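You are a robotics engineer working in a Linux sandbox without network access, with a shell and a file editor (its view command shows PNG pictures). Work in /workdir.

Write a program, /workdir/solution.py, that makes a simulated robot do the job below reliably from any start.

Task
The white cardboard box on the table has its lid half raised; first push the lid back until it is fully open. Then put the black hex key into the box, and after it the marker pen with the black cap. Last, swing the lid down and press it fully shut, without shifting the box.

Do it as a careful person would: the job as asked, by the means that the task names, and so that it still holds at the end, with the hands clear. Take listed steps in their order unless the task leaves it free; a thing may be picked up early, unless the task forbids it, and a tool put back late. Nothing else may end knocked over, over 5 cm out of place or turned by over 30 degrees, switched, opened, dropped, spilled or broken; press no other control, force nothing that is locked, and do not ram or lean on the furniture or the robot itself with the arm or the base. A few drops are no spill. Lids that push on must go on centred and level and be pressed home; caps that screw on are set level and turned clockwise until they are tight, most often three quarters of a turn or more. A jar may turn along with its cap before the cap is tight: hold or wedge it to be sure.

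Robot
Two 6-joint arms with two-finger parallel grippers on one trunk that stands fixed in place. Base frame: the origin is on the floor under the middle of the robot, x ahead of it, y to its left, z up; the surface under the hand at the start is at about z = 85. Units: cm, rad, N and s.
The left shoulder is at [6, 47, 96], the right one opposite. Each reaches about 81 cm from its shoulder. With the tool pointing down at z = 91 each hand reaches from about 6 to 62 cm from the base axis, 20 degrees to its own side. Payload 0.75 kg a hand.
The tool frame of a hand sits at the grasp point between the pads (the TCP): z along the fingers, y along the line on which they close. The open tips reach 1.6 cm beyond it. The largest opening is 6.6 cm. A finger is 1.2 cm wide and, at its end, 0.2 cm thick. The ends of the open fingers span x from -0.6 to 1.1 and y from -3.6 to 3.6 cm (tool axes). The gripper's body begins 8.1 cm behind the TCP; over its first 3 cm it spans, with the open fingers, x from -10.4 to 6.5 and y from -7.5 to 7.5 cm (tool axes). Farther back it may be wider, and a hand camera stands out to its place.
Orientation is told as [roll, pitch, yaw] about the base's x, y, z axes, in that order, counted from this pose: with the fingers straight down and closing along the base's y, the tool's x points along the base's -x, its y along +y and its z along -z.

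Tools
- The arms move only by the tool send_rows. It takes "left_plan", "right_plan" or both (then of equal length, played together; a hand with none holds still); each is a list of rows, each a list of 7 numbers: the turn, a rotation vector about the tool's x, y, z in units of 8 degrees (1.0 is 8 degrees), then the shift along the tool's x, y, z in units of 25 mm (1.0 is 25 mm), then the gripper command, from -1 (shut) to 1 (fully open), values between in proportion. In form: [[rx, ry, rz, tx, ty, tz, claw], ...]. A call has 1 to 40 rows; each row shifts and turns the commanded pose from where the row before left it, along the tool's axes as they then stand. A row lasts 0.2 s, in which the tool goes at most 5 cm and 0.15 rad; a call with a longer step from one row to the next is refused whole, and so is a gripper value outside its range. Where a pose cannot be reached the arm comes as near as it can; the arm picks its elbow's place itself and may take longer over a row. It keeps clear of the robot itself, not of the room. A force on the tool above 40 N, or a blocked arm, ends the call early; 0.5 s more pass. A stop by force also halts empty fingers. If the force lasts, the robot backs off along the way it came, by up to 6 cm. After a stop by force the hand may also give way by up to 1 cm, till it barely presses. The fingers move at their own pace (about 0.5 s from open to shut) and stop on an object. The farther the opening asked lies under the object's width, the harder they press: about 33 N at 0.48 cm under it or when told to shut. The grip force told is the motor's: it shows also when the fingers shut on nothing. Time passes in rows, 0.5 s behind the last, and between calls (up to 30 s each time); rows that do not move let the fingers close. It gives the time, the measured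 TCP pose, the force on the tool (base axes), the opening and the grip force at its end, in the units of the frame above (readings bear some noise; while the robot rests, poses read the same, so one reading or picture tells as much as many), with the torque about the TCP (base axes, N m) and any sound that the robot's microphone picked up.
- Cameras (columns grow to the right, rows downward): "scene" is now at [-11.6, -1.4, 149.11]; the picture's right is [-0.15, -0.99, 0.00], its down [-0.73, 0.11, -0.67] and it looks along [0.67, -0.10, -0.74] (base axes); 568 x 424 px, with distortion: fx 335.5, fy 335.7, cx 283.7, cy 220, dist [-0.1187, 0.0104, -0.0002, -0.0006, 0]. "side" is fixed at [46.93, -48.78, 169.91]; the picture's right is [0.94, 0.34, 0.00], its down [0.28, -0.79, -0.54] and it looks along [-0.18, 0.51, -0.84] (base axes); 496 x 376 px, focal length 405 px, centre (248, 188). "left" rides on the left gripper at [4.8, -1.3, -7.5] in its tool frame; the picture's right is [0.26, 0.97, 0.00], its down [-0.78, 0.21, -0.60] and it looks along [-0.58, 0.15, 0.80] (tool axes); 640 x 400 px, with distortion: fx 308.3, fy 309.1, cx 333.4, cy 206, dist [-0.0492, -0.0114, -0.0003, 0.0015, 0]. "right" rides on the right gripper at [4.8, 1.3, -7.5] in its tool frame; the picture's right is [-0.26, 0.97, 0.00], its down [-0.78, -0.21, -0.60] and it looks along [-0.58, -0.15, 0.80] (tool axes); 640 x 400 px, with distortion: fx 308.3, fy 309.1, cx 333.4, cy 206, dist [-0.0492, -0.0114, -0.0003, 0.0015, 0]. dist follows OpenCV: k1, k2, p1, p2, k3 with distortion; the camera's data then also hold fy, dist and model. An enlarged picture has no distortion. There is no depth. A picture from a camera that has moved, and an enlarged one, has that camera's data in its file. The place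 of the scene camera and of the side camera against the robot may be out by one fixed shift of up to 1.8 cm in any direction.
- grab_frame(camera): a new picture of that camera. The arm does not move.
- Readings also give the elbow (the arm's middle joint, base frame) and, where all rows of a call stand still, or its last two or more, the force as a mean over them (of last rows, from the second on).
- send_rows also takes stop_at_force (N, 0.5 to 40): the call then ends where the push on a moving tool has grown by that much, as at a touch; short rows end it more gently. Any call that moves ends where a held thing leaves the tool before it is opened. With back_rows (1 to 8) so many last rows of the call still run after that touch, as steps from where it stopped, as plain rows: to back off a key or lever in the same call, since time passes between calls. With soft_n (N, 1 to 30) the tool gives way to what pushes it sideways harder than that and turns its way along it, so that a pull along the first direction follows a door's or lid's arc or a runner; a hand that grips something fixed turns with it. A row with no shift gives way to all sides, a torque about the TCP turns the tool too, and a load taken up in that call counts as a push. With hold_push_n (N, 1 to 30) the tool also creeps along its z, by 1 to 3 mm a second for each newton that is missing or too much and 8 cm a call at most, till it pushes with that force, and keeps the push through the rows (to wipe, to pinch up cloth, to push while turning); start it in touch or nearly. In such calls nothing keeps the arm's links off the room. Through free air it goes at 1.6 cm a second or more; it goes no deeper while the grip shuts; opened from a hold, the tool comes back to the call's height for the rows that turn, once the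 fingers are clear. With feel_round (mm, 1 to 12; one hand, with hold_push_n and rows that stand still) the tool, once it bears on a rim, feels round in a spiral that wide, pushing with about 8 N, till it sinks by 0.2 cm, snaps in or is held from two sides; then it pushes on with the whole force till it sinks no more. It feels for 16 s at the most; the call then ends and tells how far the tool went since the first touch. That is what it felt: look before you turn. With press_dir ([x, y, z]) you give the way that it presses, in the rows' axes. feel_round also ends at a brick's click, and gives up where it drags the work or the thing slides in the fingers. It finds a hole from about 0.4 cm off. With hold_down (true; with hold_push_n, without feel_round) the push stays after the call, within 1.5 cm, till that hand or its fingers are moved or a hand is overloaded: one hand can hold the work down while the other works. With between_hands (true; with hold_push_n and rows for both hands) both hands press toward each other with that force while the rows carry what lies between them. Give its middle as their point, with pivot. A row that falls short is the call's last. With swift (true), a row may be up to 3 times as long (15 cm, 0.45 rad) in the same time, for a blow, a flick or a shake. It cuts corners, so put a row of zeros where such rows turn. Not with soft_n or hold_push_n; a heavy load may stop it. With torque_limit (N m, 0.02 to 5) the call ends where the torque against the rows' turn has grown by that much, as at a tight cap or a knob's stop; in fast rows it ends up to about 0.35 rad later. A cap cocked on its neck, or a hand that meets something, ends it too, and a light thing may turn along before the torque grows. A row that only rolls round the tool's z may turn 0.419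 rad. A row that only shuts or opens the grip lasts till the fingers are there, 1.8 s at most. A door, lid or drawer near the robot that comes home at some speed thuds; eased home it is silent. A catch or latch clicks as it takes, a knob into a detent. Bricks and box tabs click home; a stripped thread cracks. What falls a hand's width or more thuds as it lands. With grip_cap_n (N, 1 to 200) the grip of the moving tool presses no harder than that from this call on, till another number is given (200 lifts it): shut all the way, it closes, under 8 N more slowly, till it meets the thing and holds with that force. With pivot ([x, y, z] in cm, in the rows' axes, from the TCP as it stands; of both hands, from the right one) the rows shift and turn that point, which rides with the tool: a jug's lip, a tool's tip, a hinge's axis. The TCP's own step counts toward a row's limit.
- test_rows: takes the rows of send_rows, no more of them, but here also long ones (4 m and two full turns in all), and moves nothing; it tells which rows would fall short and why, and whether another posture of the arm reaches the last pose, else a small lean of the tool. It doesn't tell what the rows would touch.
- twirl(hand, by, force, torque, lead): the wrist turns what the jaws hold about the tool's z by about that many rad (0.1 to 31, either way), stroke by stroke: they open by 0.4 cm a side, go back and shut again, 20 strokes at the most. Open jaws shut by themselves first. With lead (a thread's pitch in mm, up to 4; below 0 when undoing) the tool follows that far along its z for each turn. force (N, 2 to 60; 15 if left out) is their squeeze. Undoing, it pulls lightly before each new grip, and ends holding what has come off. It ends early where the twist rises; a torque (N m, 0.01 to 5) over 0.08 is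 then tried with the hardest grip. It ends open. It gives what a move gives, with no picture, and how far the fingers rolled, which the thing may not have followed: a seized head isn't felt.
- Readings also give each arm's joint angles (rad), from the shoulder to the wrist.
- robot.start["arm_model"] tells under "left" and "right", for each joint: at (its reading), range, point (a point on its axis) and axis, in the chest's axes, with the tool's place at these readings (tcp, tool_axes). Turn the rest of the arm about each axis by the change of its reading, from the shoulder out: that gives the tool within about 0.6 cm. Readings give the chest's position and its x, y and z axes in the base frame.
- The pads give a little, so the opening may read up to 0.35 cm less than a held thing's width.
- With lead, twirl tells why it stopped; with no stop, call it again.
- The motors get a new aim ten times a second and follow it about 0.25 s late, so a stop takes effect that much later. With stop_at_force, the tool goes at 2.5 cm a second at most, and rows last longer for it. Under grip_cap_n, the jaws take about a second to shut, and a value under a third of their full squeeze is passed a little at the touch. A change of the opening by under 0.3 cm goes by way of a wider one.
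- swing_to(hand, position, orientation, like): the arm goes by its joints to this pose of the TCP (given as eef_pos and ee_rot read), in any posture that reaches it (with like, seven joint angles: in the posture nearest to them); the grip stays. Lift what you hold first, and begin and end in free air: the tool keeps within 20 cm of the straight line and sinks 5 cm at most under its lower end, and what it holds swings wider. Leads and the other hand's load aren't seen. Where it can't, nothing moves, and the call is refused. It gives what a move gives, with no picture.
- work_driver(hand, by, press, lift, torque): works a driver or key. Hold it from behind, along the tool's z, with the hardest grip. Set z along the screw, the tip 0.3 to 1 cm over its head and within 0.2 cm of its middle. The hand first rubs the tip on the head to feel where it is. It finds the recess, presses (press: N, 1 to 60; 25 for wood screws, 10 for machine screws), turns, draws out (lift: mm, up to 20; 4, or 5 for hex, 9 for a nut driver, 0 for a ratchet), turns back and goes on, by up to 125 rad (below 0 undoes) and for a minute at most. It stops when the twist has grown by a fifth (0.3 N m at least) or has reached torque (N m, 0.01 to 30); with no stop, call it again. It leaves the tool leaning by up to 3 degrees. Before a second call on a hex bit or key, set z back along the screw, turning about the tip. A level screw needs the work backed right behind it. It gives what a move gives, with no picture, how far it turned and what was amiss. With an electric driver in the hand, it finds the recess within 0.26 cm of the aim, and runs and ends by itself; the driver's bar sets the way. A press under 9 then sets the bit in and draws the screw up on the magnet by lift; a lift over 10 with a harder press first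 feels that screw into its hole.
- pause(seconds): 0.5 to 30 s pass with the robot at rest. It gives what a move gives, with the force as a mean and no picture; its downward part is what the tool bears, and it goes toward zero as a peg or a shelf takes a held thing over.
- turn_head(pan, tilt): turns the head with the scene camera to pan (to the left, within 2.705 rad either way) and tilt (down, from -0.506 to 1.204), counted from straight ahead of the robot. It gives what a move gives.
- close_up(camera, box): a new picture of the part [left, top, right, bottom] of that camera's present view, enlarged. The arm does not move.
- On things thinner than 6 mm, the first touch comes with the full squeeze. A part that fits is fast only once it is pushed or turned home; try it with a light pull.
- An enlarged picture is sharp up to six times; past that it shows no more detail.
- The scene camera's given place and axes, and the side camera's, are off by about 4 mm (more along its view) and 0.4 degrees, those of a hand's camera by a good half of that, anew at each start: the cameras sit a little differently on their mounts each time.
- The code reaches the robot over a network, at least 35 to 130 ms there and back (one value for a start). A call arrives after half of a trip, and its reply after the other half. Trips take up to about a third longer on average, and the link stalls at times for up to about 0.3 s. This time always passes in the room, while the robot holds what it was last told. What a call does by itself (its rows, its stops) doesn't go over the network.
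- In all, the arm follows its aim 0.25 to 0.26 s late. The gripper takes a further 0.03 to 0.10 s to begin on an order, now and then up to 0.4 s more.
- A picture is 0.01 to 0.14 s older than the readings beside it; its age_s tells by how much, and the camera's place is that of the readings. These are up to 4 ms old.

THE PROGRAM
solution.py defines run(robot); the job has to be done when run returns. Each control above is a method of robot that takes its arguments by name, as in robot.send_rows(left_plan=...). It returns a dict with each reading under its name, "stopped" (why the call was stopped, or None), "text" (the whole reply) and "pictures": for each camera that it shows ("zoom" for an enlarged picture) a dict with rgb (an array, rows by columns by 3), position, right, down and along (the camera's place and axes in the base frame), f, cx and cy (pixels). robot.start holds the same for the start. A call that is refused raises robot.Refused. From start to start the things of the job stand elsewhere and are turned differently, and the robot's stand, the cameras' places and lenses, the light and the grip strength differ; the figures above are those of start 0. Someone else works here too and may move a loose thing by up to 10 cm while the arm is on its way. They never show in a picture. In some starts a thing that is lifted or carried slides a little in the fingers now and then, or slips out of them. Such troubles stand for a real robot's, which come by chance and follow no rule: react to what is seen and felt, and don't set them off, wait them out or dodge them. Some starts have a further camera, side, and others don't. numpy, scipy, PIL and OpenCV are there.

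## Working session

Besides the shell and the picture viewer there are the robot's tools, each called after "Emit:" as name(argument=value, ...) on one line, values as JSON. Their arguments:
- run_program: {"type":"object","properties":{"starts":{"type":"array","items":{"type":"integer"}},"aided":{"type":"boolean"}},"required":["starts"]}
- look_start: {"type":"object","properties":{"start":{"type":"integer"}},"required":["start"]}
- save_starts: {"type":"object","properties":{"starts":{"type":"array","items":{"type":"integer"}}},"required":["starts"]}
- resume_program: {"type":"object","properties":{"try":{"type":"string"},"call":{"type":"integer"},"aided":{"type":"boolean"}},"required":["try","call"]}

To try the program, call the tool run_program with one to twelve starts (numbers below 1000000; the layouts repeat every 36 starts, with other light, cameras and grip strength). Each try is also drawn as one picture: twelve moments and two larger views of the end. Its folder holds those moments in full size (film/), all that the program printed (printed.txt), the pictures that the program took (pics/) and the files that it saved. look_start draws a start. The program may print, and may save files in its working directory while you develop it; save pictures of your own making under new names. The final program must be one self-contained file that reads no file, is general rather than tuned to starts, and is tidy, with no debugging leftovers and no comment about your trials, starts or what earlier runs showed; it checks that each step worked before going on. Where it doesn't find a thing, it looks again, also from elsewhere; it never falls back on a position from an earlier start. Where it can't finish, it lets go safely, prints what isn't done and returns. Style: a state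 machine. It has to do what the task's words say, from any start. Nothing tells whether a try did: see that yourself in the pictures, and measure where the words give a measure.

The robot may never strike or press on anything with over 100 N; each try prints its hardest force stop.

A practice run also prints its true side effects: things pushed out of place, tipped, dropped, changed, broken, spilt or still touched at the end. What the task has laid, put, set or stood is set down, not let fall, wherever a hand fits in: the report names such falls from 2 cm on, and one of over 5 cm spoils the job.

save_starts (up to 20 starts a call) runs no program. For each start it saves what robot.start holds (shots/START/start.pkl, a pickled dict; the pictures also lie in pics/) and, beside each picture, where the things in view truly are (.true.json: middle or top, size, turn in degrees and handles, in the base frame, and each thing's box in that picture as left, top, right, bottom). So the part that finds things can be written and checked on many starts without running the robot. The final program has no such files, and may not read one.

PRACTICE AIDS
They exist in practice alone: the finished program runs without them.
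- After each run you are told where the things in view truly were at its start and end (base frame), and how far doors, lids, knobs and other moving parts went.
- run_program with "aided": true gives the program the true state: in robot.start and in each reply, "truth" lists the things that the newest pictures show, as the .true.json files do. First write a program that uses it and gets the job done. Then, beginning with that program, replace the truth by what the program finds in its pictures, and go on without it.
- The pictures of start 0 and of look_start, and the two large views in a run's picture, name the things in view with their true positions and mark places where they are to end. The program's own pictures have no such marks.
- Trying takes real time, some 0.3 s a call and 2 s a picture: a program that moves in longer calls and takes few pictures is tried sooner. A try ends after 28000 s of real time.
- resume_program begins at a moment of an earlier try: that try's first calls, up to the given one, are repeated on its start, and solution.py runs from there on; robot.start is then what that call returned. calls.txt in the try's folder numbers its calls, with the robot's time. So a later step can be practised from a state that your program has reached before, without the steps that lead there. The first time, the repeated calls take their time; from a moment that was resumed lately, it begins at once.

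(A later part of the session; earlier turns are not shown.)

```bash
cd /workdir && cat src/d_fit.py src/e_things.py
```

```text
class Evidence:
    """What a picture says about the box: its edges, and where the warm grey of card shows."""

    BINS, NO_SAY = 8, 0.3

    def __init__(self, view, expected=None):
        self.view = view
        self.light, self.warm, redness = view.tones(0.8)
        light, warm, redness = view.tones(2.0)
        clipped = grow(cv2.blur(view.rgb.max(axis=2), (3, 3)) >= 250, 1)
        bright = np.percentile(light[view.valid], 90)
        self.blind = grow(self.light < bright - 1.15, 3) | grow(~view.valid, 2)
        plain = ~self.blind & ~clipped & (light > bright - 0.6)
        plain &= np.abs(redness - np.median(redness[plain] if plain.any() else redness)) < 0.08
        around = plain if expected is None else plain & ~grow(expected.silhouette(view), 12)
        around = around if around.sum() > 500 else plain
        cool = np.percentile(warm[around], 45) if around.any() else 0.0
        neutral = np.abs(redness - np.median(redness[around] if around.any() else redness)) < 0.1
        card = np.clip((warm - cool - 0.025) / 0.04, 0, 1) * np.clip((cool + 0.3 - warm) / 0.05, 0, 1)
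        self.card = np.where(self.blind, 0.4, np.where(clipped, 0.1, card * neutral)).astype(np.float32)
        self.warm = cv2.GaussianBlur(self.warm, (0, 0), 1.0)
        self._edges = {}

    @staticmethod
    def strength(light_slope, warm_slope):
        slope = np.sqrt(light_slope ** 2 + (1.5 * warm_slope) ** 2)
        return slope ** 2 / (slope ** 2 + 0.018 ** 2)

    def edges(self, spread):
        """Edge strength for each direction of the normal, spread over some pixels."""
        if spread not in self._edges:
            slopes = [cv2.Sobel(image, cv2.CV_32F, *order, scale=0.125)
                      for image in (self.light, self.warm) for order in ((1, 0), (0, 1))]
            maps = []
            for angle in np.arange(self.BINS) * np.pi / self.BINS:
                c, s = np.cos(angle), np.sin(angle)
                across = self.strength(c * slopes[0] + s * slopes[1], c * slopes[2] + s * slopes[3])
                aligned = (c * slopes[0] + s * slopes[1]) ** 2 / (slopes[0] ** 2 + slopes[1] ** 2 + 1e-9)
                edge = cv2.GaussianBlur(np.where(self.blind, 0, across * aligned ** 3).astype(np.float32), (0, 0), 0.8)
                edge = cv2.dilate(edge, cv2.getStructuringElement(cv2.MORPH_ELLIPSE, (2 * spread + 1,) * 2))
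                maps.append(np.where(self.blind, self.NO_SAY, cv2.GaussianBlur(edge, (0, 0), 0.6 * spread)))
            self._edges[spread] = np.array(maps, np.float32)
        return self._edges[spread]

    def template(self, box, view, spacing):
        """Box-frame points to test a pose with: on visible edges, on the card and just off it."""
        points, directions = box.outline(spacing, view)
        grid = np.array(list(itertools.product((0.12, 0.37, 0.63, 0.88), (0.2, 0.8))))
        on_card = np.vstack([corner + grid @ (first, second) for corner, first, second in box.panels()[:6]])
        eye = box.to_local(view.position)
        side = unit(np.cross(directions, points - eye))
        off_card = np.vstack([points + 1.2 * side, points - 1.2 * side])
        off_card = off_card[box.hides(2 * off_card - eye, eye) == 0]
        return points, directions, on_card, off_card

    def _along_edges(self, points, directions, to_pixels, spread):
        view, pixels = self.view, to_pixels(points)
        along = to_pixels(points + 0.3 * directions) - pixels
        bins = np.rint(np.arctan2(along[..., 0], -along[..., 1]) * self.BINS / np.pi).astype(int) % self.BINS
        u = np.clip(np.rint(pixels[..., 0]), 0, view.width - 1).astype(int)
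        v = np.clip(np.rint(pixels[..., 1]), 0, view.height - 1).astype(int)
        return np.where(view.inside(pixels), self.edges(spread)[bins, v, u], self.NO_SAY)

    def score(self, template, to_pixels, spread):
        """Rates many like poses at once; to_pixels maps box-frame points to (pose, point, 2) pixels."""
        points, directions, on_card, off_card = template
        on = self.view.lookup(self.card, to_pixels(on_card), 0.4).mean(axis=1)
        off = self.view.lookup(self.card, to_pixels(off_card), 0.4).mean(axis=1) if len(off_card) else 0.4
        return self._along_edges(points, directions, to_pixels, spread).mean(axis=1) + 0.5 * (on - off)

    def support(self, box, view):
        """Rates a pose against unlike ones: the length of edge that bears it out, each stretch counted once."""
        def to_pixels(points):
            return view.project(box.to_world(points))[None]

        template = self.template(box, view, 1.0)
        pixels = to_pixels(template[0]) * length(box.origin - view.position) / view.f
        crowding = np.maximum(1 - length(pixels - pixels.swapaxes(0, 1)), 0).sum(axis=0)
        edges = (self._along_edges(*template[:2], to_pixels, 1)[0] - self.NO_SAY) / crowding
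        return 0.5 * self.score(template, to_pixels, 1)[0] + edges.sum() / 80


class Fit:
    """A box and a camera correction that explain a picture.

    The ten numbers are changes of the box's x, y, yaw and lid, then the camera's turn and shift.
    """

    def __init__(self, evidence, box, sigma, pivot=None):
        self.evidence, self.prior, self.sigma = evidence, box, np.maximum(np.array(sigma, float), 1e-5)
        self.pivot = evidence.view.position if pivot is None else pivot
        self.change, self.covariance = np.zeros(10), np.diag(self.sigma ** 2)
        self.quality, self.seen = 0.0, 0.0

    def at(self, change):
        box = Box(*(self.prior.origin[:2] + change[:2]), self.prior.yaw + change[2], self.prior.lid + change[3])
        return box, self.evidence.view.moved(change[4:], self.pivot)

    @property
    def box(self):
        return self.at(self.change)[0]

    @property
    def view(self):
        return self.at(self.change)[1]

    def _pixels(self, changes, points, lid):
        """Pixels of box-frame points (made for this lid angle) under each of many changes."""
        view = self.evidence.view
        local = np.broadcast_to(points, (len(changes),) + points.shape).copy()
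        on_lid = self.prior.lid_gaps(points, lid) < self.prior.wall_gaps(points)
        swing = about(-AHEAD, self.prior.lid + changes[:, 3] - lid)
        local[:, on_lid] = (points[on_lid] - Box.HINGE) @ swing.transpose(0, 2, 1) + Box.HINGE
        origin = self.prior.origin + changes[:, :3] * (1, 1, 0) - changes[:, 7:] - self.pivot
        world = Frame(origin, about(UP, self.prior.yaw + changes[:, 2])).to_world(local)
        return view.project(world @ rot(changes[:, 4:7]) + self.pivot)

    def search(self, spreads=(7, 7, 4, 4, 2, 2), count=1500):
        """Cross-entropy search over the prior."""
        mean, cover = self.change, np.diag(self.sigma ** 2)
        for step, spread in enumerate(spreads):
            box, view = self.at(mean)
            template = self.evidence.template(box, view, 2.0)
            changes = RANDOM.multivariate_normal(mean, cover, count * (4 if step == 0 else 1))
            score = self.evidence.score(template, lambda points: self._pixels(changes, points, box.lid), spread)
            score -= 0.004 * ((changes / self.sigma) ** 2).sum(axis=1)
            best = changes[np.argsort(-score)[:50]]
            mean, cover = best[:20].mean(axis=0), 1.5 * np.cov(best.T) + np.diag((0.02 * self.sigma) ** 2)
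        self.change = mean
        return self

    def _profiles(self, reach):
        """Visible edge points with their normals and the edge strength along those."""
        box, view = self.at(self.change)
        points, directions = box.outline(0.6, view)
        pixels = view.project(box.to_world(points))
        along = view.project(box.to_world(points + 0.3 * directions)) - pixels
        keep = (length(along) > 0.3) & (view.lookup(self.evidence.blind, pixels, True) == 0)
        self.seen = keep.mean()
        points, pixels, along = points[keep], pixels[keep], unit(along[keep])
        if len(points) < 20:
            return None
        normals = along[:, ::-1] * (-1, 1)
        steps = np.arange(-reach - 0.5, reach + 0.75, 0.5)
        lines = pixels[:, None] + steps[None, :, None] * normals[:, None]
        light, warm = (sum(sample(image, lines + k * along[:, None]) for k in (-3, -1.5, 0, 1.5, 3)) / 5
                       for image in (self.evidence.light, self.evidence.warm))
        light, warm = light[:, 2:] - light[:, :-2], warm[:, 2:] - warm[:, :-2]
        slope = np.hypot(light, 1.5 * warm)
        peak = np.zeros_like(slope, bool)
        peak[:, 1:-1] = (slope[:, 1:-1] >= slope[:, :-2]) & (slope[:, 1:-1] > slope[:, 2:])
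        peak &= view.lookup(self.evidence.blind, lines[:, 1:-1], True) == 0
        return points, pixels, normals, steps[1:-1], self.evidence.strength(light, warm) * peak

    def refine(self, widths=(5, 4, 3, 2.5, 2, 1.5, 1.5, 1.2)):
        """Pulls the model's edges onto the picture's."""
        for width in widths:
            found = self._profiles(int(3 * width))
            if found is None:
                self.quality = 0.0
                return self
            points, pixels, normals, steps, strength = found
            pull = strength * np.exp(-0.5 * (steps / width) ** 2)
            weight, miss = pull.max(axis=1), steps[pull.argmax(axis=1)]
            nudged = self._pixels(self.change + 1e-4 * np.eye(10), points, self.box.lid)
            slopes = np.einsum("kni,ni->nk", nudged - pixels, normals) / 1e-4
            normal = slopes.T @ (weight[:, None] * slopes) / 4 + np.diag(self.sigma ** -2)
            self.change = self.change + np.linalg.solve(normal, slopes.T @ (weight * miss) / 4 - self.change / self.sigma ** 2)
        self.quality = weight.mean()
        self.covariance = np.linalg.inv(normal)
        return self

    def rating(self):
        return (0.5 * self.quality + self.evidence.support(*self.at(self.change))
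                - 0.004 * ((self.change / self.sigma) ** 2).sum())


def scan_for_box(evidence, lids):
    """The likeliest poses of the box anywhere on the table, best first."""
    view, found = evidence.view, []
    xs, ys = np.meshgrid(np.arange(18, 80, 1.5), np.arange(-60, 60, 1.5))
    cells = np.c_[xs.ravel(), ys.ravel(), np.full(xs.size, TABLE)]
    probes = np.array(list(itertools.product((-3, 3), (-3, 3), (2, 7))))
    card = view.lookup(evidence.card, view.project(cells[:, None] + probes)).mean(axis=1)
    cells = cells[card > min(0.55, 0.8 * card.max())]
    blocks = np.floor(cells[:, :2] / 15).astype(int)
    for block in np.unique(blocks, axis=0):
        places = cells[(blocks == block).all(axis=1)]
        for lid, yaw in itertools.product(lids, np.radians(np.arange(0, 360, 8))):
            box = Box(*places.mean(axis=0)[:2], yaw, lid)
            score = evidence.score(evidence.template(box, view, 2.5),
                                   lambda points: view.project(points @ box.axes.T + places[:, None]), 3)
            found.append((score.max(), Box(*places[score.argmax(), :2], yaw, lid)))
    kept = []
    for _, box in sorted(found, key=lambda item: -item[0]):
        if all(np.linalg.norm(box.origin - other.origin) > 4 or abs(wrap(box.yaw - other.yaw)) > 0.3
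               or box.lid != other.lid for other in kept):
            kept.append(box)
    return kept[:5]


def find_box(view, last, lids):
    """The best fit of the box to a scene picture, or None; where it was last is favoured."""
    def fitted(box, room):
        sigma = room * np.array([0.5, 0.5, 0.03, 0.04, 0.0015, 0.0015, 0.0015, 0, 0, 0.1])
        return Fit(evidence, box, sigma).search((3, 2, 1), 400).refine((3, 2, 1.5, 1.2, 1, 1))

    def with_likeliest_lid(box):
        swung = (box.with_lid(lid) for lid in np.radians(np.arange(0, 154, 3)))
        return max(swung, key=lambda other: evidence.support(other, view))

    def rating(fit):
        return fit.rating() + 0.12 * (last is not None and fit.box.apart(last) < 1.0)

    evidence = Evidence(view)
    fits = [fitted(box, 2.7) for box in scan_for_box(evidence, lids)]
    if last is not None:
        fits += [fitted(last, 1.2), fitted(with_likeliest_lid(last), 1.2)]
    if fits:
        fits.append(fitted(with_likeliest_lid(max(fits, key=rating).box), 1.2))
    return max(fits, key=rating, default=None)
# ---------------------------------------------------------------- the key and the pen

def strokes_of(lines, count):
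    """Evenly spaced points on lines given as (x, y) to (x, y), in the plane z = 0."""
    ends = np.array(lines, float)
    return np.pad(np.linspace(ends[:, :2], ends[:, 2:], count, axis=1), ((0, 0), (0, 0), (0, 1)))


class Kind:
    """The shape and looks of a long thing, as lines in its own frame: x along it, z up as it lies."""

    def __init__(self, name, radius, core, black, blank, handles, most_roll, sides):
        self.name, self.radius, self.most_roll, self.sides = name, radius, most_roll, sides
        self.handles = strokes_of(handles, 2)
        self.core = strokes_of(core, 6).reshape(-1, 3)
        self.black, self.blank = strokes_of(black, 6), strokes_of(blank, 6)


KEY = Kind("hex key", 0.25,
           core=[(-4.5, 0, -0.5, 0), (0.5, 0, 4.5, 0), (4.5, 0.6, 4.5, 3.1)],
           black=[(-4.5, 0, -2, 0), (-1.5, 0, 1, 0), (1.5, 0, 4, 0), (4.5, 0.8, 4.5, 3.1)],
           blank=[(-4.5, -0.7, 0, -0.7), (0.5, -0.7, 4.5, -0.7), (-4.5, 0.7, -1, 0.7), (-0.5, 0.7, 3.2, 0.7),
                  (-5.2, 0, -6.2, 0), (5.2, 0, 5.2, 3.2), (3.8, 1.1, 3.8, 3.2), (4.5, 3.9, 4.5, 4.9)],
           handles=[(-3.0, 0, 2.3, 0), (4.5, 1.9, 4.5, 2.3)], most_roll=0.22, sides=(1, -1))
PEN = Kind("marker pen", 0.9,
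           core=[(-5.85, 0, -0.5, 0), (0.5, 0, 5.85, 0)],
           black=[(2.3, 0.6, 6.4, 0.6), (2.3, -0.6, 6.4, -0.6), (2.3, 0, 6.4, 0), (-6.35, -0.45, -6.35, 0.45)],
           blank=[(-5.5, 0.3, 1.5, 0.3), (-5.5, -0.3, 1.5, -0.3), (1.4, -0.5, 1.4, 0.5), (2.3, 1.7, 6.5, 1.7),
                  (2.3, -1.7, 6.5, -1.7), (8.9, -1, 8.9, 1), (-8.9, -1, -8.9, 1), (-7.5, 1.7, -5, 1.7),
                  (-7.5, -1.7, -5, -1.7)],
           handles=[(-3.0, 0, 0.9, 0)], most_roll=0.45, sides=(1,))


class Thing:
    """A key or pen where it lies; side tells which way up, likeness how well a picture bore it out."""

    def __init__(self, kind, x, y, yaw, side, likeness=1.0):
        self.kind, self.yaw, self.side, self.likeness = kind, yaw, side, likeness
        self.frame = Frame((x, y, TABLE + kind.radius), about(UP, yaw))
        self.core = kind.core * (1, side, 1)
        self.points = self.frame.to_world(self.core)

    def surroundings(self):
        """Points on the thing and just round it, all of which a look at it should take in."""
        return self.frame.to_world(self.kind.blank[:, [0, -1]].reshape(-1, 3) * (1.1, 1.3 * self.side, 1))


class Shades:
    """A picture laid flat at some height over a patch of the table: how black and how blank each place is."""

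    PER_CM = 8

    def __init__(self, view, hidden, box, height, middle, half):
        self.low = middle[:2] - half
        steps = np.arange(0, 2 * half, 1 / self.PER_CM)
        places = stack(self.low[0] + steps[:, None], self.low[1] + steps, height)
        pixels = view.project(places)
        behind = box.hides(box.to_local(places[2::4, 2::4]), box.to_local(view.position))
        behind = cv2.resize(behind.astype(np.uint8), pixels.shape[:2], interpolation=cv2.INTER_NEAREST)
        self.known = view.lookup(view.valid & ~hidden, pixels, False) & ~grow(behind, 2)
        rgb = cv2.GaussianBlur(sample(view.rgb, pixels).astype(np.float32), (0, 0), 0.8)
        rgb /= 1 + np.percentile(rgb[self.known][::7] if self.known.any() else rgb[0], 75, axis=0).astype(np.float32)
        most, least = rgb.max(axis=2), rgb.min(axis=2)
        ground = cv2.morphologyEx(cv2.blur(most, (5, 5)), cv2.MORPH_CLOSE, np.ones((3 * self.PER_CM + 1,) * 2))
        ground = np.clip(ground, 0.4, 1.0)
        self.black = np.clip((0.9 - most / ground) / 0.55, 0, 1)
        self.blank = np.clip((least / ground - 0.35) / 0.5, 0, 1)

    def _read(self, image, points):
        """For each stroke of points: its mean where it can be seen, and how much of it can."""
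        cells = np.rint((points - self.low) * self.PER_CM).astype(int).clip(0, len(image) - 1)
        seen = self.known[cells[..., 0], cells[..., 1]]
        total = (image[cells[..., 0], cells[..., 1]] * seen).sum(axis=-1)
        return np.where(seen.sum(axis=-1) > 1, total / np.maximum(seen.sum(axis=-1), 1), 0.8), seen.mean(axis=-1)

    def match(self, kind, side, guesses, whole=True):
        """How well guesses of (x, y, yaw, scale) fit, from 0 to 1; if whole, most of the thing has to be in sight."""
        x, y, yaw, scale = guesses.T[..., None, None]
        c, s = scale * np.cos(yaw), scale * np.sin(yaw)
        (black, seen), (blank, seen_around) = (
            self._read(image, stack(x + c * p[..., 0] - s * side * p[..., 1], y + s * p[..., 0] + c * side * p[..., 1]))
            for image, p in ((self.black, kind.black), (self.blank, kind.blank)))
        black = (black.mean(axis=1) + black.min(axis=1)) / 2
        blank = (blank.mean(axis=1) + np.sort(blank, axis=1)[:, 1]) / 2
        unseen = np.maximum(0.8 - seen.mean(axis=1), 0) + np.maximum(0.5 - seen.min(axis=1), 0)
        unseen += np.maximum(0.6 - seen_around.mean(axis=1), 0)
        return (black + blank) / 4 + np.minimum(black, blank) / 2 - 1.5 * unseen * whole

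    def guesses(self, kind, side):
        """Poses that put the thing's first black stroke on a black place with bare surroundings."""
        bare = cv2.blur(np.where(self.known, self.blank, 0.7).astype(np.float32), (5 * self.PER_CM,) * 2)
        likely = self.known & (self.black > 0.4) & (bare > 0.45)
        places = self.low + 2 * np.argwhere(likely[::2, ::2]) / self.PER_CM
        places = places[::1 + len(places) // 2500]
        yaws = np.radians(np.arange(0, 360, 4))
        middles = places[:, None] - apply(about(UP, yaws), kind.black[0].mean(axis=0) * (1, side, 1))[:, :2]
        return stack(middles[..., 0], middles[..., 1], yaws, 1.0).reshape(-1, 4)


def still_lies(thing, view, box, hidden):
    """Whether as much as the picture shows of the place agrees with the thing lying there."""
    shades = Shades(view, hidden, box, TABLE + thing.kind.radius, thing.frame.position, 12)
    guess, room = np.array([*thing.frame.position[:2], thing.yaw, 1]), np.array([1.0, 1.0, 0.06, 0.1])
    _, cost = optimise(lambda pool: -shades.match(thing.kind, thing.side, pool, whole=False),
                       np.c_[guess - room, guess + room], 800)
    thing.likeness = -cost
    return thing.likeness > 0.68


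def find_thing(kind, view, box, middle, half, hidden=False, least=0.62):
    """The thing, if the picture shows it lying within this far of a place on the table or in the box."""
    shades = Shades(view, np.asarray(hidden), box, TABLE + kind.radius, middle, half)
    best, found = least, None
    for side in kind.sides:
        guesses = shades.guesses(kind, side)
        if len(guesses) == 0:
            continue
        fits = np.concatenate([shades.match(kind, side, part) for part in np.array_split(guesses, 1 + len(guesses) // 9000)])
        guess, room = guesses[fits.argmax()], np.array([0.7, 0.7, 0.1, 0.1])
        (x, y, yaw, _), cost = optimise(lambda pool: -shades.match(kind, side, pool), np.c_[guess - room, guess + room],
                                        800, guess)
        if -cost > best:
            best, found = -cost, Thing(kind, x, y, yaw, side)
    if found is None:
        return None
    # The markings lie on the side that faces the camera, so they seem shifted along the thing.
    sight = found.frame.to_local(view.position[None])[0]
    x, y, _ = found.frame.position + found.frame.axes[:, 0] * 0.8 * kind.radius * sight[0] / length(sight[1:])
    return Thing(kind, x, y, found.yaw, found.side, best)
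```

```bash
cd /workdir && cat src/f_bench.py src/g_arm.py
```

```text
# ---------------------------------------------------------------- the rest of the table

def bare_table(view, box, loose):
    """The pixels that show table, empty but for the loose things: the smooth, even stretch that the box stands on."""
    light, warm, redness = view.tones(1.3)
    slope = np.hypot(*(cv2.Sobel(light, cv2.CV_32F, *order, scale=0.125) for order in ((1, 0), (0, 1))))
    card = box.silhouette(view)
    smooth = (slope < 0.025) & view.valid & ~card
    around = smooth & grow(card, 40) & ~grow(card, 8)
    around &= light >= np.percentile(light[around], 40)
    usual = [np.median(tone[around]) for tone in (light, warm, redness)]
    plain = smooth & (light > usual[0] - 0.6) & (np.abs(warm - usual[1]) < 0.13) & (np.abs(redness - usual[2]) < 0.09)
    plain = (shrink(grow(plain, 1), 1) & (slope < 0.04) | loose) & ~card
    labels, _ = ndimage.label(shrink(plain, 6))
    touching = np.bincount(labels[around | loose], minlength=labels.max() + 1)
    touching[0] = 0
    return grow((touching > 0.05 * touching.max())[labels], 9) & plain


class Bench:
    """The table as one look shows it: the box, the things, the bare places and the room that clutter may fill."""

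    CORNER, CELLS = np.array([0.0, -85.0, TABLE]), (100, 170, 30)
    TALLEST = 13

    def __init__(self, view, box, things):
        self.view, self.box, self.things = view, box, things
        cells = self.CORNER + np.moveaxis(np.indices(self.CELLS), 0, -1)
        self.places = cells[:, :, 0]
        pixels = view.project(cells[:, :, :self.TALLEST + 1])
        card, loose = box.silhouette(view), np.zeros_like(view.valid)
        for thing in things.values():
            loose |= view.cover(thing.points, np.full(len(thing.points), thing.kind.radius + 1.5))
        bare = bare_table(view, box, loose)
        self.bare = view.lookup(bare, pixels[:, :, 0], False)
        self.behind_box = view.lookup(card, pixels[:, :, 0], False)
        # Clutter stands on the table, so it can only fill columns that look cluttered all the way down.
        clutter = grow(shrink(~bare & ~grow(card, 7), 2), 2)
        self.filled = np.zeros(self.CELLS, bool)
        self.filled[:, :, :self.TALLEST + 1] = np.logical_and.accumulate(view.lookup(clutter, pixels, True), axis=2)
        self.front = int(np.median(self.bare.argmax(axis=0)[self.bare.any(axis=0)]))
        self.filled[:self.front + 2] = False
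        self._fields = {}

    def _cells(self, points):
        return tuple(np.moveaxis(np.rint(points - self.CORNER).astype(int).clip(0, np.array(self.CELLS) - 1), -1, 0))

    def _field(self, without):
        """Distances from clutter in space, and from the edge of the bare table, with one thing left out."""
        if without not in self._fields:
            filled = self.filled.copy()
            for kind, thing in self.things.items():
                if kind is not without and not self.in_box(thing):
                    filled[self._cells(thing.points)] = True
                    filled[self._cells(thing.points + kind.radius * UP)] = True
            self._fields[without] = (ndimage.distance_transform_edt(~filled) - 0.5,
                                     ndimage.distance_transform_edt(self.bare & ~filled.any(axis=2)) - 0.5)
        return self._fields[without]

    def in_box(self, thing):
        return self.box.outside(self.box.to_local(thing.points)).max() < 0.5

    def clutter_gaps(self, points, without=None):
        above = np.maximum(points[..., 2] - TABLE - self.CELLS[2], 0)
        return self._field(without)[0][self._cells(points)] + above

    def bare_around(self, points, without):
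        """How far the table is bare round these points."""
        return self._field(without)[1][self._cells(points)[:2]]

    def note(self, kind, thing):
        """Records where a thing lies now, or with None that it does not lie on the table."""
        self.things = {other: known for other, known in {**self.things, kind: thing}.items() if known is not None}
        self._fields = {}

    def gaps(self, centres, radii, lid, without=None):
        """The gaps from these balls to the lid, and to the walls and the clutter."""
        local = self.box.to_local(centres).astype(np.float32)
        rest = np.minimum(self.box.wall_gaps(local), self.clutter_gaps(centres, without))
        return self.box.lid_gaps(local, np.float32(lid)) - radii, rest - radii

    def room(self, centres, radii, lid=None, without=None):
        """The least gap from these balls to anything that stands on the table."""
        return np.minimum(*self.gaps(centres, radii, self.box.lid if lid is None else lid, without)).min(axis=-1)


def height_of(frames, balls):
    """How far the lowest of these balls is above the table."""
    return (frames.axes[..., 2, :] @ balls[:, :3].T - balls[:, 3]).min(axis=-1) + frames.position[..., 2] - TABLE
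# ---------------------------------------------------------------- the arms
#
# A tool pose is six numbers: the TCP, a yaw about the vertical, and then a lean of the fingers toward x and y.

POINTING_DOWN = np.diag([-1.0, 1.0, -1.0])
TIP = np.array([0.2, 0.0, 1.6])
WIDE = 6.6


def tool_frame(poses):
    leaning = rot(stack(poses[..., 5], -poses[..., 4], 0.0))
    return Frame(poses[..., :3], leaning @ about(UP, poses[..., 3]) @ POINTING_DOWN)


def shifted(poses, shift):
    return poses + np.concatenate([shift, np.zeros_like(shift)], axis=-1)


def between(first, last, count):
    """Evenly spaced poses after the first, up to the last."""
    return first[..., None, :] + (np.arange(1, count + 1) / count)[:, None] * (last - first)[..., None, :]


def finger_balls(opening, side):
    """Balls (x, y, z, radius) that fill one finger, in the tool frame."""
    # Sections along z: least and greatest x, inner and outer face from the pad's plane.
    sections = np.array([(-7.5, -2.1, 2.1, 0.5, 2.7), (-5.0, -2.85, 2.95, 0.45, 2.7),
                         (-3.3, -2.2, 2.4, 0.3, 2.4), (1.6, -0.35, 0.75, 0.0, 0.2)])
    balls = []
    for z in (1.48, 1.1, 0.6, 0.0, -0.7, -1.5, -2.4, -3.3, -4.2, -5.1, -6.5):
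        low, high, inner, outer = (np.interp(z, sections[:, 0], sections[:, k]) for k in range(1, 5))
        radius = min((outer - inner) / 2, 0.7)
        for y in (inner + radius, outer - radius) if outer - inner > 1.6 else ((inner + outer) / 2,):
            for x in np.linspace(low + radius, high - radius, 2 if z > -1 else 3):
                balls.append((x, side * (opening / 2 + y), z, radius))
    return np.array(balls)


def body_balls():
    """Balls that fill the rail, the cameras and the wrist, in the tool frame."""
    rail = [(x, y, -8.5, 1.0) for x in (-1.3, 1.3) for y in np.linspace(-6.6, 6.6, 10)]
    cameras = [(5.2, y, -8.6, 1.25) for y in (-1.3, 1.3)] + [(3.2, 0, -8.7, 1.2), (-3.3, 0, -9.6, 1.4)]
    cameras += [(-5.3, 0, -11.5, 1.8), (-8.0, -0.8, -11.3, 2.5), (-8.0, 0.8, -11.3, 2.5), (-9.6, 0, -10.0, 1.2)]
    wrist = [(0, y, -9.8, 1.6) for y in (-5.6, 5.6)] + [(-1.0, 0, -11.8, 2.8), (-0.5, 0, -15.5, 3.6), (0, 0, -19.5, 3.8)]
    return np.array(rail + cameras + wrist)


def hand_balls(opening):
    return np.vstack([finger_balls(opening, -1), finger_balls(opening, 1), body_balls()])


class Reach:
    """The geometry of an arm with its elbow up."""

    def __init__(self, model, chest):
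        points = np.array(model["point"]) + chest
        self.shoulder = points[1]
        self.upper, self.fore = length(points[3] - points[1]), length(points[5] - points[3])
        self.hand = length(np.array(model["tcp"]) + chest - points[5])
        self.range = np.array(model["range"])

    def bearing(self, positions):
        return np.arctan2(positions[..., 1] - self.shoulder[1], positions[..., 0] - self.shoulder[0])

    def poses(self, frame):
        """Frames as tool poses, with the yaw that the wrist would take."""
        fingers = frame.axes[..., 2]
        lean = unit(fingers[..., :2]) * np.arccos(np.clip(-fingers[..., 2:], -1, 1))
        upright = rot(stack(-lean[..., 1], lean[..., 0], 0.0)) @ frame.axes @ POINTING_DOWN
        bearing = self.bearing(frame.position - self.hand * fingers)
        yaw = bearing + wrap(np.arctan2(upright[..., 1, 0], upright[..., 0, 0]) - bearing)
        return np.concatenate([frame.position, yaw[..., None], lean], axis=-1)

    def raised(self, poses, rise, back, lean=0.0):
        """Poses lifted, drawn toward the shoulder and leaned away from it."""
        x, y, _ = np.moveaxis(heading(self.bearing(poses)), -1, 0)
        return poses + stack(-back * x, -back * y, rise, 0.0, lean * x, lean * y)

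    def joints(self, frame):
        """The wrist's place, the forearm's direction and the shoulder's level axis."""
        wrist = frame.position - self.hand * frame.axes[..., 2]
        span, bearing = wrist - self.shoulder, self.bearing(wrist)
        distance = length(span)
        cosine = (self.fore ** 2 + distance ** 2 - self.upper ** 2) / (2 * self.fore * distance)
        slope = np.arctan2(length(span[..., :2]), span[..., 2]) + np.arccos(np.clip(cosine, -1, 1))
        fore = np.sin(slope)[..., None] * heading(bearing) + np.cos(slope)[..., None] * UP
        return wrist, fore, heading(bearing + np.pi / 2)

    def slack(self, frame):
        """Room left before the nearest limit, in cm of reach or like amounts of turn; negative is beyond it."""
        wrist, fore, side = self.joints(frame)
        span, fingers = wrist - self.shoulder, frame.axes[..., 2]
        bend, bend_axis = np.arccos(np.clip(dot(fore, fingers), -1, 1)), np.cross(fore, fingers)
        fore_roll = np.arctan2(dot(np.cross(side, bend_axis), fore), dot(side, bend_axis))
        tool_roll = np.arctan2(dot(bend_axis, frame.axes[..., 0]), dot(bend_axis, frame.axes[..., 1]))
        turns = [self.range[5, 1] - 0.03 - bend, bend - 0.3, 1.3 - np.abs(fore_roll),
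                 self.range[6, 1] - 0.1 - np.abs(tool_roll)]
        stretch = np.minimum(self.upper + self.fore - 1.0 - length(span), length(span[..., :2]) - 12.0)
        return np.minimum(stretch, 20 * np.min(turns, axis=0))

    def filled(self, frame, balls):
        """Centres and radii of balls that ride on the tool, followed by some along the forearm."""
        wrist, fore, _ = self.joints(frame)
        steps = np.linspace(4.0, self.fore, 7)
        forearm = wrist[..., None, :] - steps[:, None] * fore[..., None, :]
        return np.concatenate([frame.to_world(balls[:, :3]), forearm], axis=-2), np.r_[balls[:, 3], np.full(7, 3.0)]

    def levers(self, frame):
        """How the tool turns and shifts with each joint, and with a shift of the whole arm (6 by 9)."""
        wrist, fore, side = self.joints(frame)
        fingers = frame.axes[:, 2]
        axes = np.array([UP, side, side, fore, unit(np.cross(fore, fingers)), fingers])
        pivots = np.array([self.shoulder, self.shoulder, wrist - self.fore * fore, wrist, wrist, wrist])
        return np.block([[axes.T, np.zeros((3, 3))], [np.cross(axes, frame.position - pivots).T, np.eye(3)]])


class Arm:
    """Moves one arm along tool poses, steering by its readings and by what it has learnt about their error."""

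    ROW_TURN, ROW_SHIFT = np.radians(8), 2.5
    DOUBT = np.diag(np.array([0.02, 0.02, 0.025, 0.035, 0.035, 0.035, 1.2, 1.2, 0.5]) ** 2)
    SCATTER = np.diag(np.array([0.006, 0.006, 0.006, 0.12, 0.12, 0.12]) ** 2)

    def __init__(self, robot, name):
        self.robot, self.name = robot, name
        self.reach = Reach(robot.start["arm_model"][name], np.array(robot.start["chest position"]))
        self.mount = self.reach.shoulder
        self.offsets, self.doubt, self.looks, self.droop = np.zeros(9), self.DOUBT, 0, 0.4
        self.claw, self.load = 1.0, np.zeros((0, 4))
        self.read(robot.start)
        self.eye = View(robot.start["pictures"][name]).carried(self.reading.inverse())

    @functools.cache
    def behind_fingers(self, opening):
        """The part of the camera's picture that shows nothing but the fingers."""
        fingers = np.vstack([finger_balls(opening, -1), finger_balls(opening, 1)])
        masks = [self.eye.cover(finger[:, :3], finger[:, 3]) for finger in np.split(fingers, 2)]
        return np.any([shrink(grow(mask, 20), 12) for mask in masks], axis=0) | ~self.eye.valid

    def read(self, reply):
        axes = Rotation.from_euler("xyz", reply[self.name + "_ee_rot"]).as_matrix() @ POINTING_DOWN
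        self.reading, self.opening = Frame(reply[self.name + "_eef_pos"], axes), reply[self.name + "_opening"]
        self.reply = reply

    @property
    def error(self):
        return self.reach.levers(self.reading.shifted(self.offsets[6:])) @ self.offsets

    @property
    def frame(self):
        error = self.error
        return Frame(self.reading.position + error[3:] - self.droop * UP, rot(error[:3]) @ self.reading.axes)

    @property
    def pose(self):
        return self.reach.poses(self.frame)

    @property
    def parking(self):
        return np.r_[self.mount + (22, 0, 20), 0, 0, 0]

    def balls(self):
        return np.vstack([hand_balls(self.opening), self.load])

    def uncertainty(self):
        """Standard deviations of the tool's turn and shift."""
        levers = self.reach.levers(self.frame)
        return np.sqrt(np.diag(levers @ (self.doubt + 0.06 * self.DOUBT) @ levers.T + self.SCATTER))

    def learn(self, change, covariance):
        """Takes in a turn and shift of the tool that a picture showed, as offsets of the joints and the mount."""
        levers = self.reach.levers(self.frame)
        doubt = self.doubt + 0.02 * self.DOUBT
        gain = doubt @ levers.T @ np.linalg.inv(levers @ doubt @ levers.T + covariance + self.SCATTER)
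        self.offsets, self.doubt = self.offsets + gain @ change, doubt - gain @ levers @ doubt
        self.reach.shoulder = self.mount + self.offsets[6:]
        self.looks += 1

    def picture(self):
        picture = self.robot.grab_frame(camera=self.name)["pictures"][self.name]
        return View(picture).moved(self.error, self.reading.position)

    def send(self, rows, **options):
        rows = [[*map(float, row), self.claw] for row in rows]
        self.read(self.robot.send_rows(**{self.name + "_plan": rows}, **options))
        if self.reply["stopped"]:
            raise Trouble(f"the {self.name} arm stopped: {self.reply['stopped']}")

    def rows_through(self, poses):
        """Rows that lead from where the tool is through these poses."""
        error, frames = self.error, tool_frame(np.vstack([self.pose, poses]))
        axes = rot(-error[:3]) @ frames.axes
        back = axes[:-1].swapaxes(-1, -2)
        turns = Rotation.from_matrix(back @ axes[1:]).as_rotvec()
        return np.c_[turns / self.ROW_TURN, apply(back, np.diff(frames.position, axis=0)) / self.ROW_SHIFT]

    @staticmethod
    def steps(first, last, pace):
        change = last - first
        turn = (abs(change[3]) + length(change[4:])) / min(0.13, 0.05 + 0.04 * pace)
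        return between(first, last, max(1, int(np.ceil(max(length(change[:3]) / pace, turn)))))

    def follow(self, waypoints, pace=0.6, rows=3):
        """Goes through the waypoints at this many cm a row, making up for its lag every so many rows."""
        corners = np.vstack([self.pose, waypoints])
        path = np.vstack([self.steps(first, last, pace) for first, last in zip(corners, corners[1:])])
        for piece in np.array_split(path, int(np.ceil(len(path) / rows))):
            self.send(self.rows_through(np.vstack([self.steps(self.pose, piece[0], 1.2 * pace), piece[1:]])))
            if length(self.pose[:3] - piece[-1, :3]) > 4.0:
                raise Trouble(f"the {self.name} arm fell short of its path")

    def settle(self, pose, tolerance=0.2):
        """Nudges the tool onto a pose; gives how far off it stays."""
        for _ in range(4):
            miss = pose - self.pose
            if length(miss[:3]) < tolerance and length(miss[3:]) < 0.1 * tolerance + 0.01:
                break
            self.send(self.rows_through(self.steps(self.pose, pose, 0.8)))
        return length(pose[:3] - self.pose[:3])

    def grip(self, opening):
        self.claw = float(np.clip(2 * opening / WIDE - 1, -1, 1))
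        if abs(opening - self.opening) > 0.15:
            self.send(np.zeros((4, 6)))

    def press_down(self, force, seconds):
        """Creeps straight down until the tool bears with this force."""
        direction = [float(part) for part in -UP @ self.reading.axes]
        self.send(np.zeros((int(5 * seconds), 6)), hold_push_n=force, press_dir=direction)

    def touch_table(self, seconds):
        """Rests a fingertip lightly on the table, and learns how much lower the fingers are than the camera told."""
        self.press_down(2.0, seconds)
        height = height_of(self.frame, hand_balls(self.opening))
        if abs(self.droop + height - 0.4) > 1.0:
            raise Trouble(f"the {self.name} hand does not rest on the table")
        self.droop += height
```

```bash
cd /workdir && cat src/h_plan.py
```

```text
# ---------------------------------------------------------------- planning: ways and looks

def reach_cost(arm, frames):
    return strain(arm.reach.slack(frames).min(axis=-1), 0.5, 4.0)


def plan_route(bench, arm, goal):
    """Waypoints from where the hand is to a pose, clear of everything, and their cost."""
    start, balls = arm.pose, arm.balls()

    def margins(poses):
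        frames = tool_frame(poses)
        return np.minimum(bench.room(*arm.reach.filled(frames, balls)), height_of(frames, balls)), arm.reach.slack(frames)

    def corners(numbers):
        return arm.reach.raised(start, *numbers.T[:3]), arm.reach.raised(goal, *numbers.T[3:])

    def cost(numbers):
        first, second = corners(numbers)
        path = np.concatenate([between(start, first, 6), between(first, second, count), between(second, goal, 6)], axis=1)
        gap, slack = margins(path)
        needed = np.minimum(*(min(0.8 * end, end - 0.2) + 0.25 * length(path[..., :3] - pose[:3])
                              for end, pose in zip(end_gaps, (start, goal))))
        spare = gap - np.minimum(needed, 2.8)
        travel = sum(length((b - a) * (1, 1, 1, 0, 20, 20)) for a, b in ((start, first), (first, second), (second, goal)))
        return (strain(spare.min(axis=1), -0.3, 1.5, 0.5) + np.exp(-np.maximum(spare, 0)).mean(axis=1)
                + strain(slack.min(axis=1), least_slack, least_slack + 2, 0.5) + 0.012 * travel)

    end_gaps, end_slacks = margins(np.array([start, goal]))
    least_slack = min(0.5, end_slacks.min() - 0.3)
    count = 6 + int(length(goal[:3] - start[:3]) / 2.5 + 4 * abs(goal[3] - start[3]))
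    numbers, total = optimise(cost, [(0, 24), (-4, 24), (-0.3, 0.6)] * 2, 300, np.zeros(6), rounds=8)
    return np.array([*corners(numbers), goal]), total


def sees(box, arm, frames, points):
    """Which points the camera of the open hand sees from these frames."""
    hidden = arm.eye.lookup(arm.behind_fingers(WIDE), arm.eye.project(frames.to_local(points)), True)
    return ~hidden & ~box.hides(box.to_local(points), box.to_local(frames.to_world(arm.eye.position[None])))


def plan_look(bench, arm, points, distance, like=None):
    """A pose from which the open hand's camera sees most of these points, not unlike a given one, and its cost."""
    eye, middle = arm.eye, points.mean(axis=0)
    balls, bearing = hand_balls(WIDE), arm.reach.bearing(middle)
    turn, keep_turn = (np.array([bearing, 0, 0]), 0.05) if like is None else (like[3:], 0.35)

    def poses(numbers):
        turned = np.c_[np.zeros((len(numbers), 3)), numbers[:, :3]]
        spot = eye.position + numbers[:, 5:] * unit(eye.rays(numbers[:, 3:5]))
        return shifted(turned, middle - apply(tool_frame(turned).axes, spot))

    def cost(numbers):
        frames = tool_frame(poses(numbers))
        seen, sight = sees(bench.box, arm, frames, points), unit(frames.to_world(eye.position[None])[:, 0] - middle)
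        gap = np.minimum(bench.room(*arm.reach.filled(frames, balls)), height_of(frames, balls))
        return (4 * (1 - seen.mean(axis=1)) + 1.5 * (1 - sight[:, 2])
                + 0.8 * np.abs(numbers[:, 5] / distance - 1) + keep_turn * np.abs(numbers[:, 0] - turn[0])
                + 0.5 * length(numbers[:, 1:3] - turn[1:]) + reach_cost(arm, frames[:, None])
                + strain(gap, 2.5 if arm.looks else 4.5, 6.5, 0.4))

    bounds = [(bearing - 2.8, bearing + 2.8), (-1, 1), (-1, 1), (0.2 * eye.width, 0.8 * eye.width),
              (0.1 * eye.height, 0.8 * eye.height), (0.9 * distance, 55)]
    numbers, total = optimise(cost, bounds, 2000)
    return poses(numbers[None])[0], total


# ---------------------------------------------------------------- planning: the lid

class Stroke:
    """One push that swings the lid from one angle to another, with the shut fingers or one of the open ones.

    Its nine numbers: the tool's yaw and lean, the fingertip's place along and out from the hinge, and how much the
    yaw, the lean and the latter change on the way.
    """

    STAND_OFF, DRAW_BACK = 1.6, 4.0

    def __init__(self, bench, arm, end, finger):
        self.bench, self.box, self.arm, self.end = bench, bench.box, arm, end
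        self.pressing = end == 0
        self.start = max(self.box.lid, np.radians(12)) if self.pressing else self.box.lid
        self.side = 1 if end > self.start else -1
        self.opening = WIDE if finger else 0.0
        self.tip = TIP + finger * WIDE / 2 * LEFT
        self.pusher = np.vstack([finger_balls(self.opening, side) for side in (-1, 1) if side != -finger])
        self.balls = np.vstack([self.pusher, body_balls()] + ([finger_balls(WIDE, -finger)] if finger else []))
        bearing = arm.reach.bearing(self.box.origin)
        places = [(-4, 4), (9.2, 9.7)] if self.pressing else [(-8.6, 8.6), (5.5, 9.7)]
        bounds = [(bearing - 2.8, bearing + 2.8), (-1.1, 1.1), (-1.1, 1.1), *places,
                  (-0.6, 0.6), (-0.6, 0.6), (-0.6, 0.6), (0, 0) if self.pressing else (-2, 2)]
        self.numbers, self.cost = optimise(self._cost, bounds, 1600)

    def _touch(self, along, out, off):
        """How far the finger's balls must stand back from the lid to just touch it."""
        radii = self.pusher[:, 3]
        beyond = np.maximum(np.abs(along) - Box.HALF_LENGTH, 0) ** 2 + np.maximum(out - Box.LID, 0) ** 2
        flap = Box.FLAP * (out > Box.LID - 0.6) * (self.side > 0)
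        back = flap - self.side * off + np.sqrt(np.maximum(radii ** 2 - beyond, 0))
        return np.where(beyond < radii ** 2, back, -4.0).max(axis=-1)

    def _poses(self, numbers, count):
        """The poses from hovering before the push to hovering after it, their lid angles, and the contact's slant."""
        shares = np.linspace(0, 1, count)[:, None]
        lids = self.start + shares[:, 0] * (self.end - self.start)
        now = numbers[:, None, :5] + shares * np.insert(numbers[:, None, 5:], 3, 0, axis=-1)
        turned = np.concatenate([np.zeros(now.shape[:2] + (3,)), now[..., :3]], axis=-1)
        axes = tool_frame(turned).axes
        outward, inner = Box.lid_axes(lids)
        away = self.side * inner @ self.box.axes.T
        place = self.box.to_world(Box.HINGE + now[..., 3:4] * AHEAD + now[..., 4:] * outward) - apply(axes, self.tip)
        local = self.box.to_local(Frame(place, axes).to_world(self.pusher[:, :3])).astype(np.float32)
        along, out, off = self.box.from_lid(local, np.float32(lids[:, None]))
        back = self._touch(along, out, off)
        slant = np.max([np.abs(self._touch(along + a, out + b, off) - back) for a, b in ((1, 0), (-1, 0), (0, 1), (0, -1))],
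                       axis=(0, 2))
        pushing = shifted(turned, place + back[..., None] * away)
        ready = shifted(pushing[:, [0, -1]], self.STAND_OFF * away[[0, -1]])
        hover = shifted(ready, -self.DRAW_BACK * axes[:, [0, -1]][..., 2])
        poses = np.concatenate([hover[:, :1], ready[:, :1], pushing, ready[:, 1:], hover[:, 1:]], axis=1)
        return poses, np.pad(lids, 2, "edge"), slant

    def _cost(self, numbers):
        poses, lids, slant = self._poses(numbers, 3 + int(abs(self.end - self.start) / 0.3))
        frames = tool_frame(poses)
        to_lid, to_rest = self.bench.gaps(*self.arm.reach.filled(frames, self.balls), lids[:, None])
        to_lid[:, 1:-1, :len(self.pusher)] = np.inf
        to_rest[:, :, :len(self.pusher)] += 0.6 * self.pressing
        gap = np.minimum(np.minimum(to_lid, to_rest).min(axis=-1), height_of(frames, self.balls)).min(axis=-1)
        leverage = np.minimum(numbers[:, 4], numbers[:, 4] + numbers[:, 8])
        lean = length(poses[..., 4:])
        return (strain(gap, 0.9, 2.6) + strain(-slant, -1.3, 0.0, 1.5) + strain(leverage, 5.0, 10.0, 0.4)
                + reach_cost(self.arm, frames) + 0.1 * length(numbers[:, 5:8]) + 0.15 * lean.max(axis=1) ** 2
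                + self.pressing * (0.04 * np.abs(numbers[:, 3]) + 0.7 * lean[:, -1] ** 2))

    def path(self):
        return self._poses(self.numbers[None], 2 + int(abs(self.end - self.start) / 0.09))[0][0]


def plan_stroke(bench, arms, ends):
    """The best push toward the first of these lid angles, or if that is awkward toward a later one."""
    best = None
    for rank, end in enumerate(ends):
        for finger in (0,) if end == 0 else (0, 1, -1):
            for arm in arms:
                if length(bench.box.origin - arm.mount) < 86:
                    stroke = Stroke(bench, arm, end, finger)
                    stroke.cost += 0.35 * rank
                    best = stroke if best is None or stroke.cost < best.cost else best
            if best is not None and best.cost < 0.75 + 0.35 * rank:
                return best
    return best


# ---------------------------------------------------------------- planning: the key and the pen
#
# A grip is four numbers: how far along a handle, the tool's pitch and roll against it, and a choice of the handle
# and of which way round the hand is.

def grip_bounds(kind):
    return [(0, 1), (-0.65, 0.65), (-kind.most_roll, kind.most_roll), (0, 2 * len(kind.handles) - 0.01)]


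def grip_frame(thing, grips):
    """The tool's frame in the thing's, with a fingertip just down on the table."""
    share, pitch, roll, choice = np.moveaxis(grips, -1, 0)
    handle, radius = thing.kind.handles[choice.astype(int) // 2] * (1, thing.side, 1), thing.kind.radius
    along = handle[..., 1, :] - handle[..., 0, :]
    axes = (about(UP, np.arctan2(along[..., 1], along[..., 0])) @ about(AHEAD, roll) @ about(LEFT, pitch)
            @ about(UP, np.pi * np.floor(choice)) @ POINTING_DOWN)
    x, y, z = np.moveaxis(np.abs(axes[..., 2, :]), -1, 0)
    depth = TIP[2] - (radius - 0.55 * x - (radius + 0.2) * y) / z
    return Frame(handle[..., 0, :] + share[..., None] * along - apply(axes, stack(TIP[0], 0.0, depth)), axes)


def grip_cost(kind, grips):
    share, pitch, roll, choice = grips.T[:4]
    return 0.7 * (share - 0.7) ** 2 + 0.7 * (pitch / 0.65) ** 2 + 0.9 * (roll / kind.most_roll) ** 2 + choice // 2


def approach_opening(kind):
    return 2 * kind.radius + 2.0


def release_opening(kind):
    return 2 * kind.radius + 0.7


def handling(bench, arm, thing, lying, grip, hovering, opening, lid):
    """A straight move between a hover and gripping the thing as it lies: its poses, and the hand's and thing's gaps."""
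    down = arm.reach.poses(lying @ grip)
    poses = np.concatenate([down[:, None], between(down, arm.reach.raised(down, *hovering), 4)], axis=1)
    frames = tool_frame(poses)
    hand_gap = bench.room(*arm.reach.filled(frames, hand_balls(opening)), lid, thing.kind)
    carried = (frames @ grip.inverse()[:, None]).to_world(thing.core)
    return poses, frames, carried, hand_gap, bench.room(carried, thing.kind.radius, lid, thing.kind)


def table_move(bench, arm, thing, lying, grips, back, lid):
    """Picking the thing from the table or setting it down there: the poses from the table up, and the cost."""
    kind = thing.kind
    poses, frames, _, hand_gap, thing_gap = handling(bench, arm, thing, lying, grip_frame(thing, grips), (4.5, back),
                                                     approach_opening(kind), lid)
    squeeze = np.minimum(thing_gap.min(axis=1) - np.minimum(thing_gap[:, 0], 1.5), 0)
    return poses, (strain(hand_gap.min(axis=1), 0.4, 2.0) + reach_cost(arm, frames) + 0.02 * np.abs(back)
                   + strain(height_of(frames[:, 0], body_balls()), 1.5, 4.0) - squeeze)


def box_move(bench, arm, thing, grips, numbers):
    """Setting the thing down in the open box: the poses from the floor up, where it comes to lie, and the cost."""
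    kind, box = thing.kind, bench.box
    x, y, yaw, pitch, roll, lift, *hovering = numbers.T
    grip = grip_frame(thing, grips)
    axes = about(UP, box.yaw + yaw) @ about(AHEAD, roll) @ about(LEFT, pitch)
    resting = Frame(box.to_world(stack(x, y, Box.FLOOR)), axes)
    lowest = np.minimum(height_of(resting, np.c_[thing.core, np.full(len(thing.core), kind.radius)]),
                        height_of(resting @ grip, hand_balls(release_opening(kind))))
    rise = Box.FLOOR + lift - lowest
    poses, frames, carried, hand_gap, thing_gap = handling(bench, arm, thing, resting.shifted(rise[:, None] * UP), grip,
                                                           hovering, release_opening(kind), Box.OPEN)
    fall = carried[:, 0, :, 2].mean(axis=1) - TABLE - Box.FLOOR - kind.radius
    inside = -box.outside(box.to_local(carried[:, 0])).max(axis=1) - kind.radius
    over_rim = np.minimum(carried[:, -1, :, 2].min(axis=1) - TABLE - kind.radius,
                          height_of(frames[:, -1], hand_balls(0.0))) - Box.HEIGHT
    cost = (0.3 * fall ** 2 + strain(-fall, -4.0, -3.0) + strain(hand_gap.min(axis=1), 0.45, 1.8, 1.3)
            + strain(np.minimum(thing_gap.min(axis=1), inside), 0.6, 2.8) + strain(over_rim, 1.2, 2.2, 0.2)
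            + reach_cost(arm, frames) + 0.02 * np.abs(hovering[1]) + 0.4 * np.abs(hovering[2]) + 0.2 * np.abs(roll))
    return poses, resting, cost


Carry = namedtuple("Carry", "cost legs grip pick put spot numbers")
BACK = (-2.0, 4.0)


def plan_carry(bench, thing, legs, held=None, seed=()):
    """The first of the carries that take the thing into the box, or with held, its end with the grip that is had.

    Each leg is an arm and the lid's angle at the time. The last leg ends in the box; any before it end on the table,
    where the next leg's arm can pick the thing up. The numbers begin with this grip and end with that arm's.
    """
    kind, (arm, lid) = thing.kind, legs[0]

    def into_box(grips, numbers):
        put, resting, cost = box_move(bench, arm, thing, grips, numbers)
        return put, resting, cost, 0.0

    def onto_table(grips, numbers):
        (x, y, yaw, back), onward = numbers.T[:4], numbers[:, 4:]
        lying = Frame(stack(x, y, TABLE + kind.radius), about(UP, yaw))
        put, cost = table_move(bench, arm, thing, lying, grips, back, lid)
        _, onward_cost = table_move(bench, legs[1][0], thing, lying, onward[:, :4], onward[:, 4], legs[1][1])
        points = lying.to_world(thing.core)
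        bare = np.minimum(bench.bare_around(points, kind), bench.box.outside(bench.box.to_local(points)) - 1.0)
        cost = cost + strain(bare.min(axis=1) - kind.radius, 0.3, 3.5, 0.7)
        return put, lying, cost, onward_cost + 1.5 * grip_cost(kind, onward)

    def rate(numbers):
        grips = numbers[:, :4]
        pick, pick_cost = table_move(bench, arm, thing, thing.frame, grips, numbers[:, 4], lid)
        put, lying, cost, later = (onto_table if legs[1:] else into_box)(grips, numbers[:, 5:])
        return cost + (held is None) * (pick_cost + grip_cost(kind, grips)), later, pick, put, lying

    bounds = (grip_bounds(kind) if held is None else list(zip(held, held))) + [BACK]
    if legs[1:]:
        bounds += [(bench.front + 1, 62), (-35, 35), (-4.0, 4.0), BACK, *grip_bounds(kind), BACK]
    else:
        bounds += [(-4.5, 4.5), (-2.5, 2.5), (-np.pi / 2, 1.5 * np.pi), (-0.3, 0.3), (-0.5, 0.5), (0.5, 3.5),
                   (8.0, 13.0), (-2.0, 7.0), (-0.1, 0.4)]
    numbers, _ = optimise(lambda pool: sum(rate(pool)[:2]), bounds, 3200, seed, rounds=20)
    cost, _, pick, put, lying = rate(numbers[None])
    spot = Thing(kind, *lying.position[0, :2], np.arctan2(*lying.axes[0, 1::-1, 0]), thing.side)
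    return Carry(cost[0], legs, numbers[:4], pick[0], put[0], spot, numbers)


def plan_chain(bench, thing, legs, held=None, seed=(), budget=2 * IMPOSSIBLE):
    """The first carry, with the cost of all the legs; planning stops where the budget is spent."""
    carry = plan_carry(bench, thing, legs, held, seed)
    if carry.cost >= IMPOSSIBLE:
        return carry._replace(cost=np.inf)
    if len(legs) == 1 or carry.cost >= budget:
        return carry
    onward = plan_chain(bench, carry.spot, legs[1:], seed=carry.numbers[-5:], budget=budget - carry.cost)
    return carry._replace(cost=carry.cost + onward.cost)


def best_chain(bench, thing, arms, lid, detour, held=None, seed=()):
    """The best way into the box, or None. With the lid not yet open, it begins with a move on the table.

    Every stop on the table adds the detour to the cost.
    """
    takers = sorted((arm for arm in arms if length(bench.box.origin - arm.mount) < 76),
                    key=lambda arm: length(bench.box.origin - arm.mount))
    pickers = sorted((arm for arm in arms if (arm.load.size if held is not None else
                                              length(thing.frame.position - arm.mount) < 78)),
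                     key=lambda arm: length(thing.frame.position - arm.mount))
    chains = [[(arm, lid)] for arm in pickers if arm in takers and lid == Box.OPEN]
    chains += [[(arm, lid), (taker, Box.OPEN)] for taker in takers for arm in pickers]
    chains += [[(arm, lid), (taker, lid), (taker, Box.OPEN)] for taker in takers[:1] for arm in pickers
               if arm is not taker and lid != Box.OPEN]
    best, least = None, np.inf
    for legs in chains:
        extra = detour * (len(legs) - 1)
        if least > extra + 0.7 * len(legs) + 0.5:
            carry = plan_chain(bench, thing, legs, held, seed, least - extra)
            if carry.cost + extra < least:
                least = carry.cost + extra
                best = carry._replace(cost=least)
    return best
```

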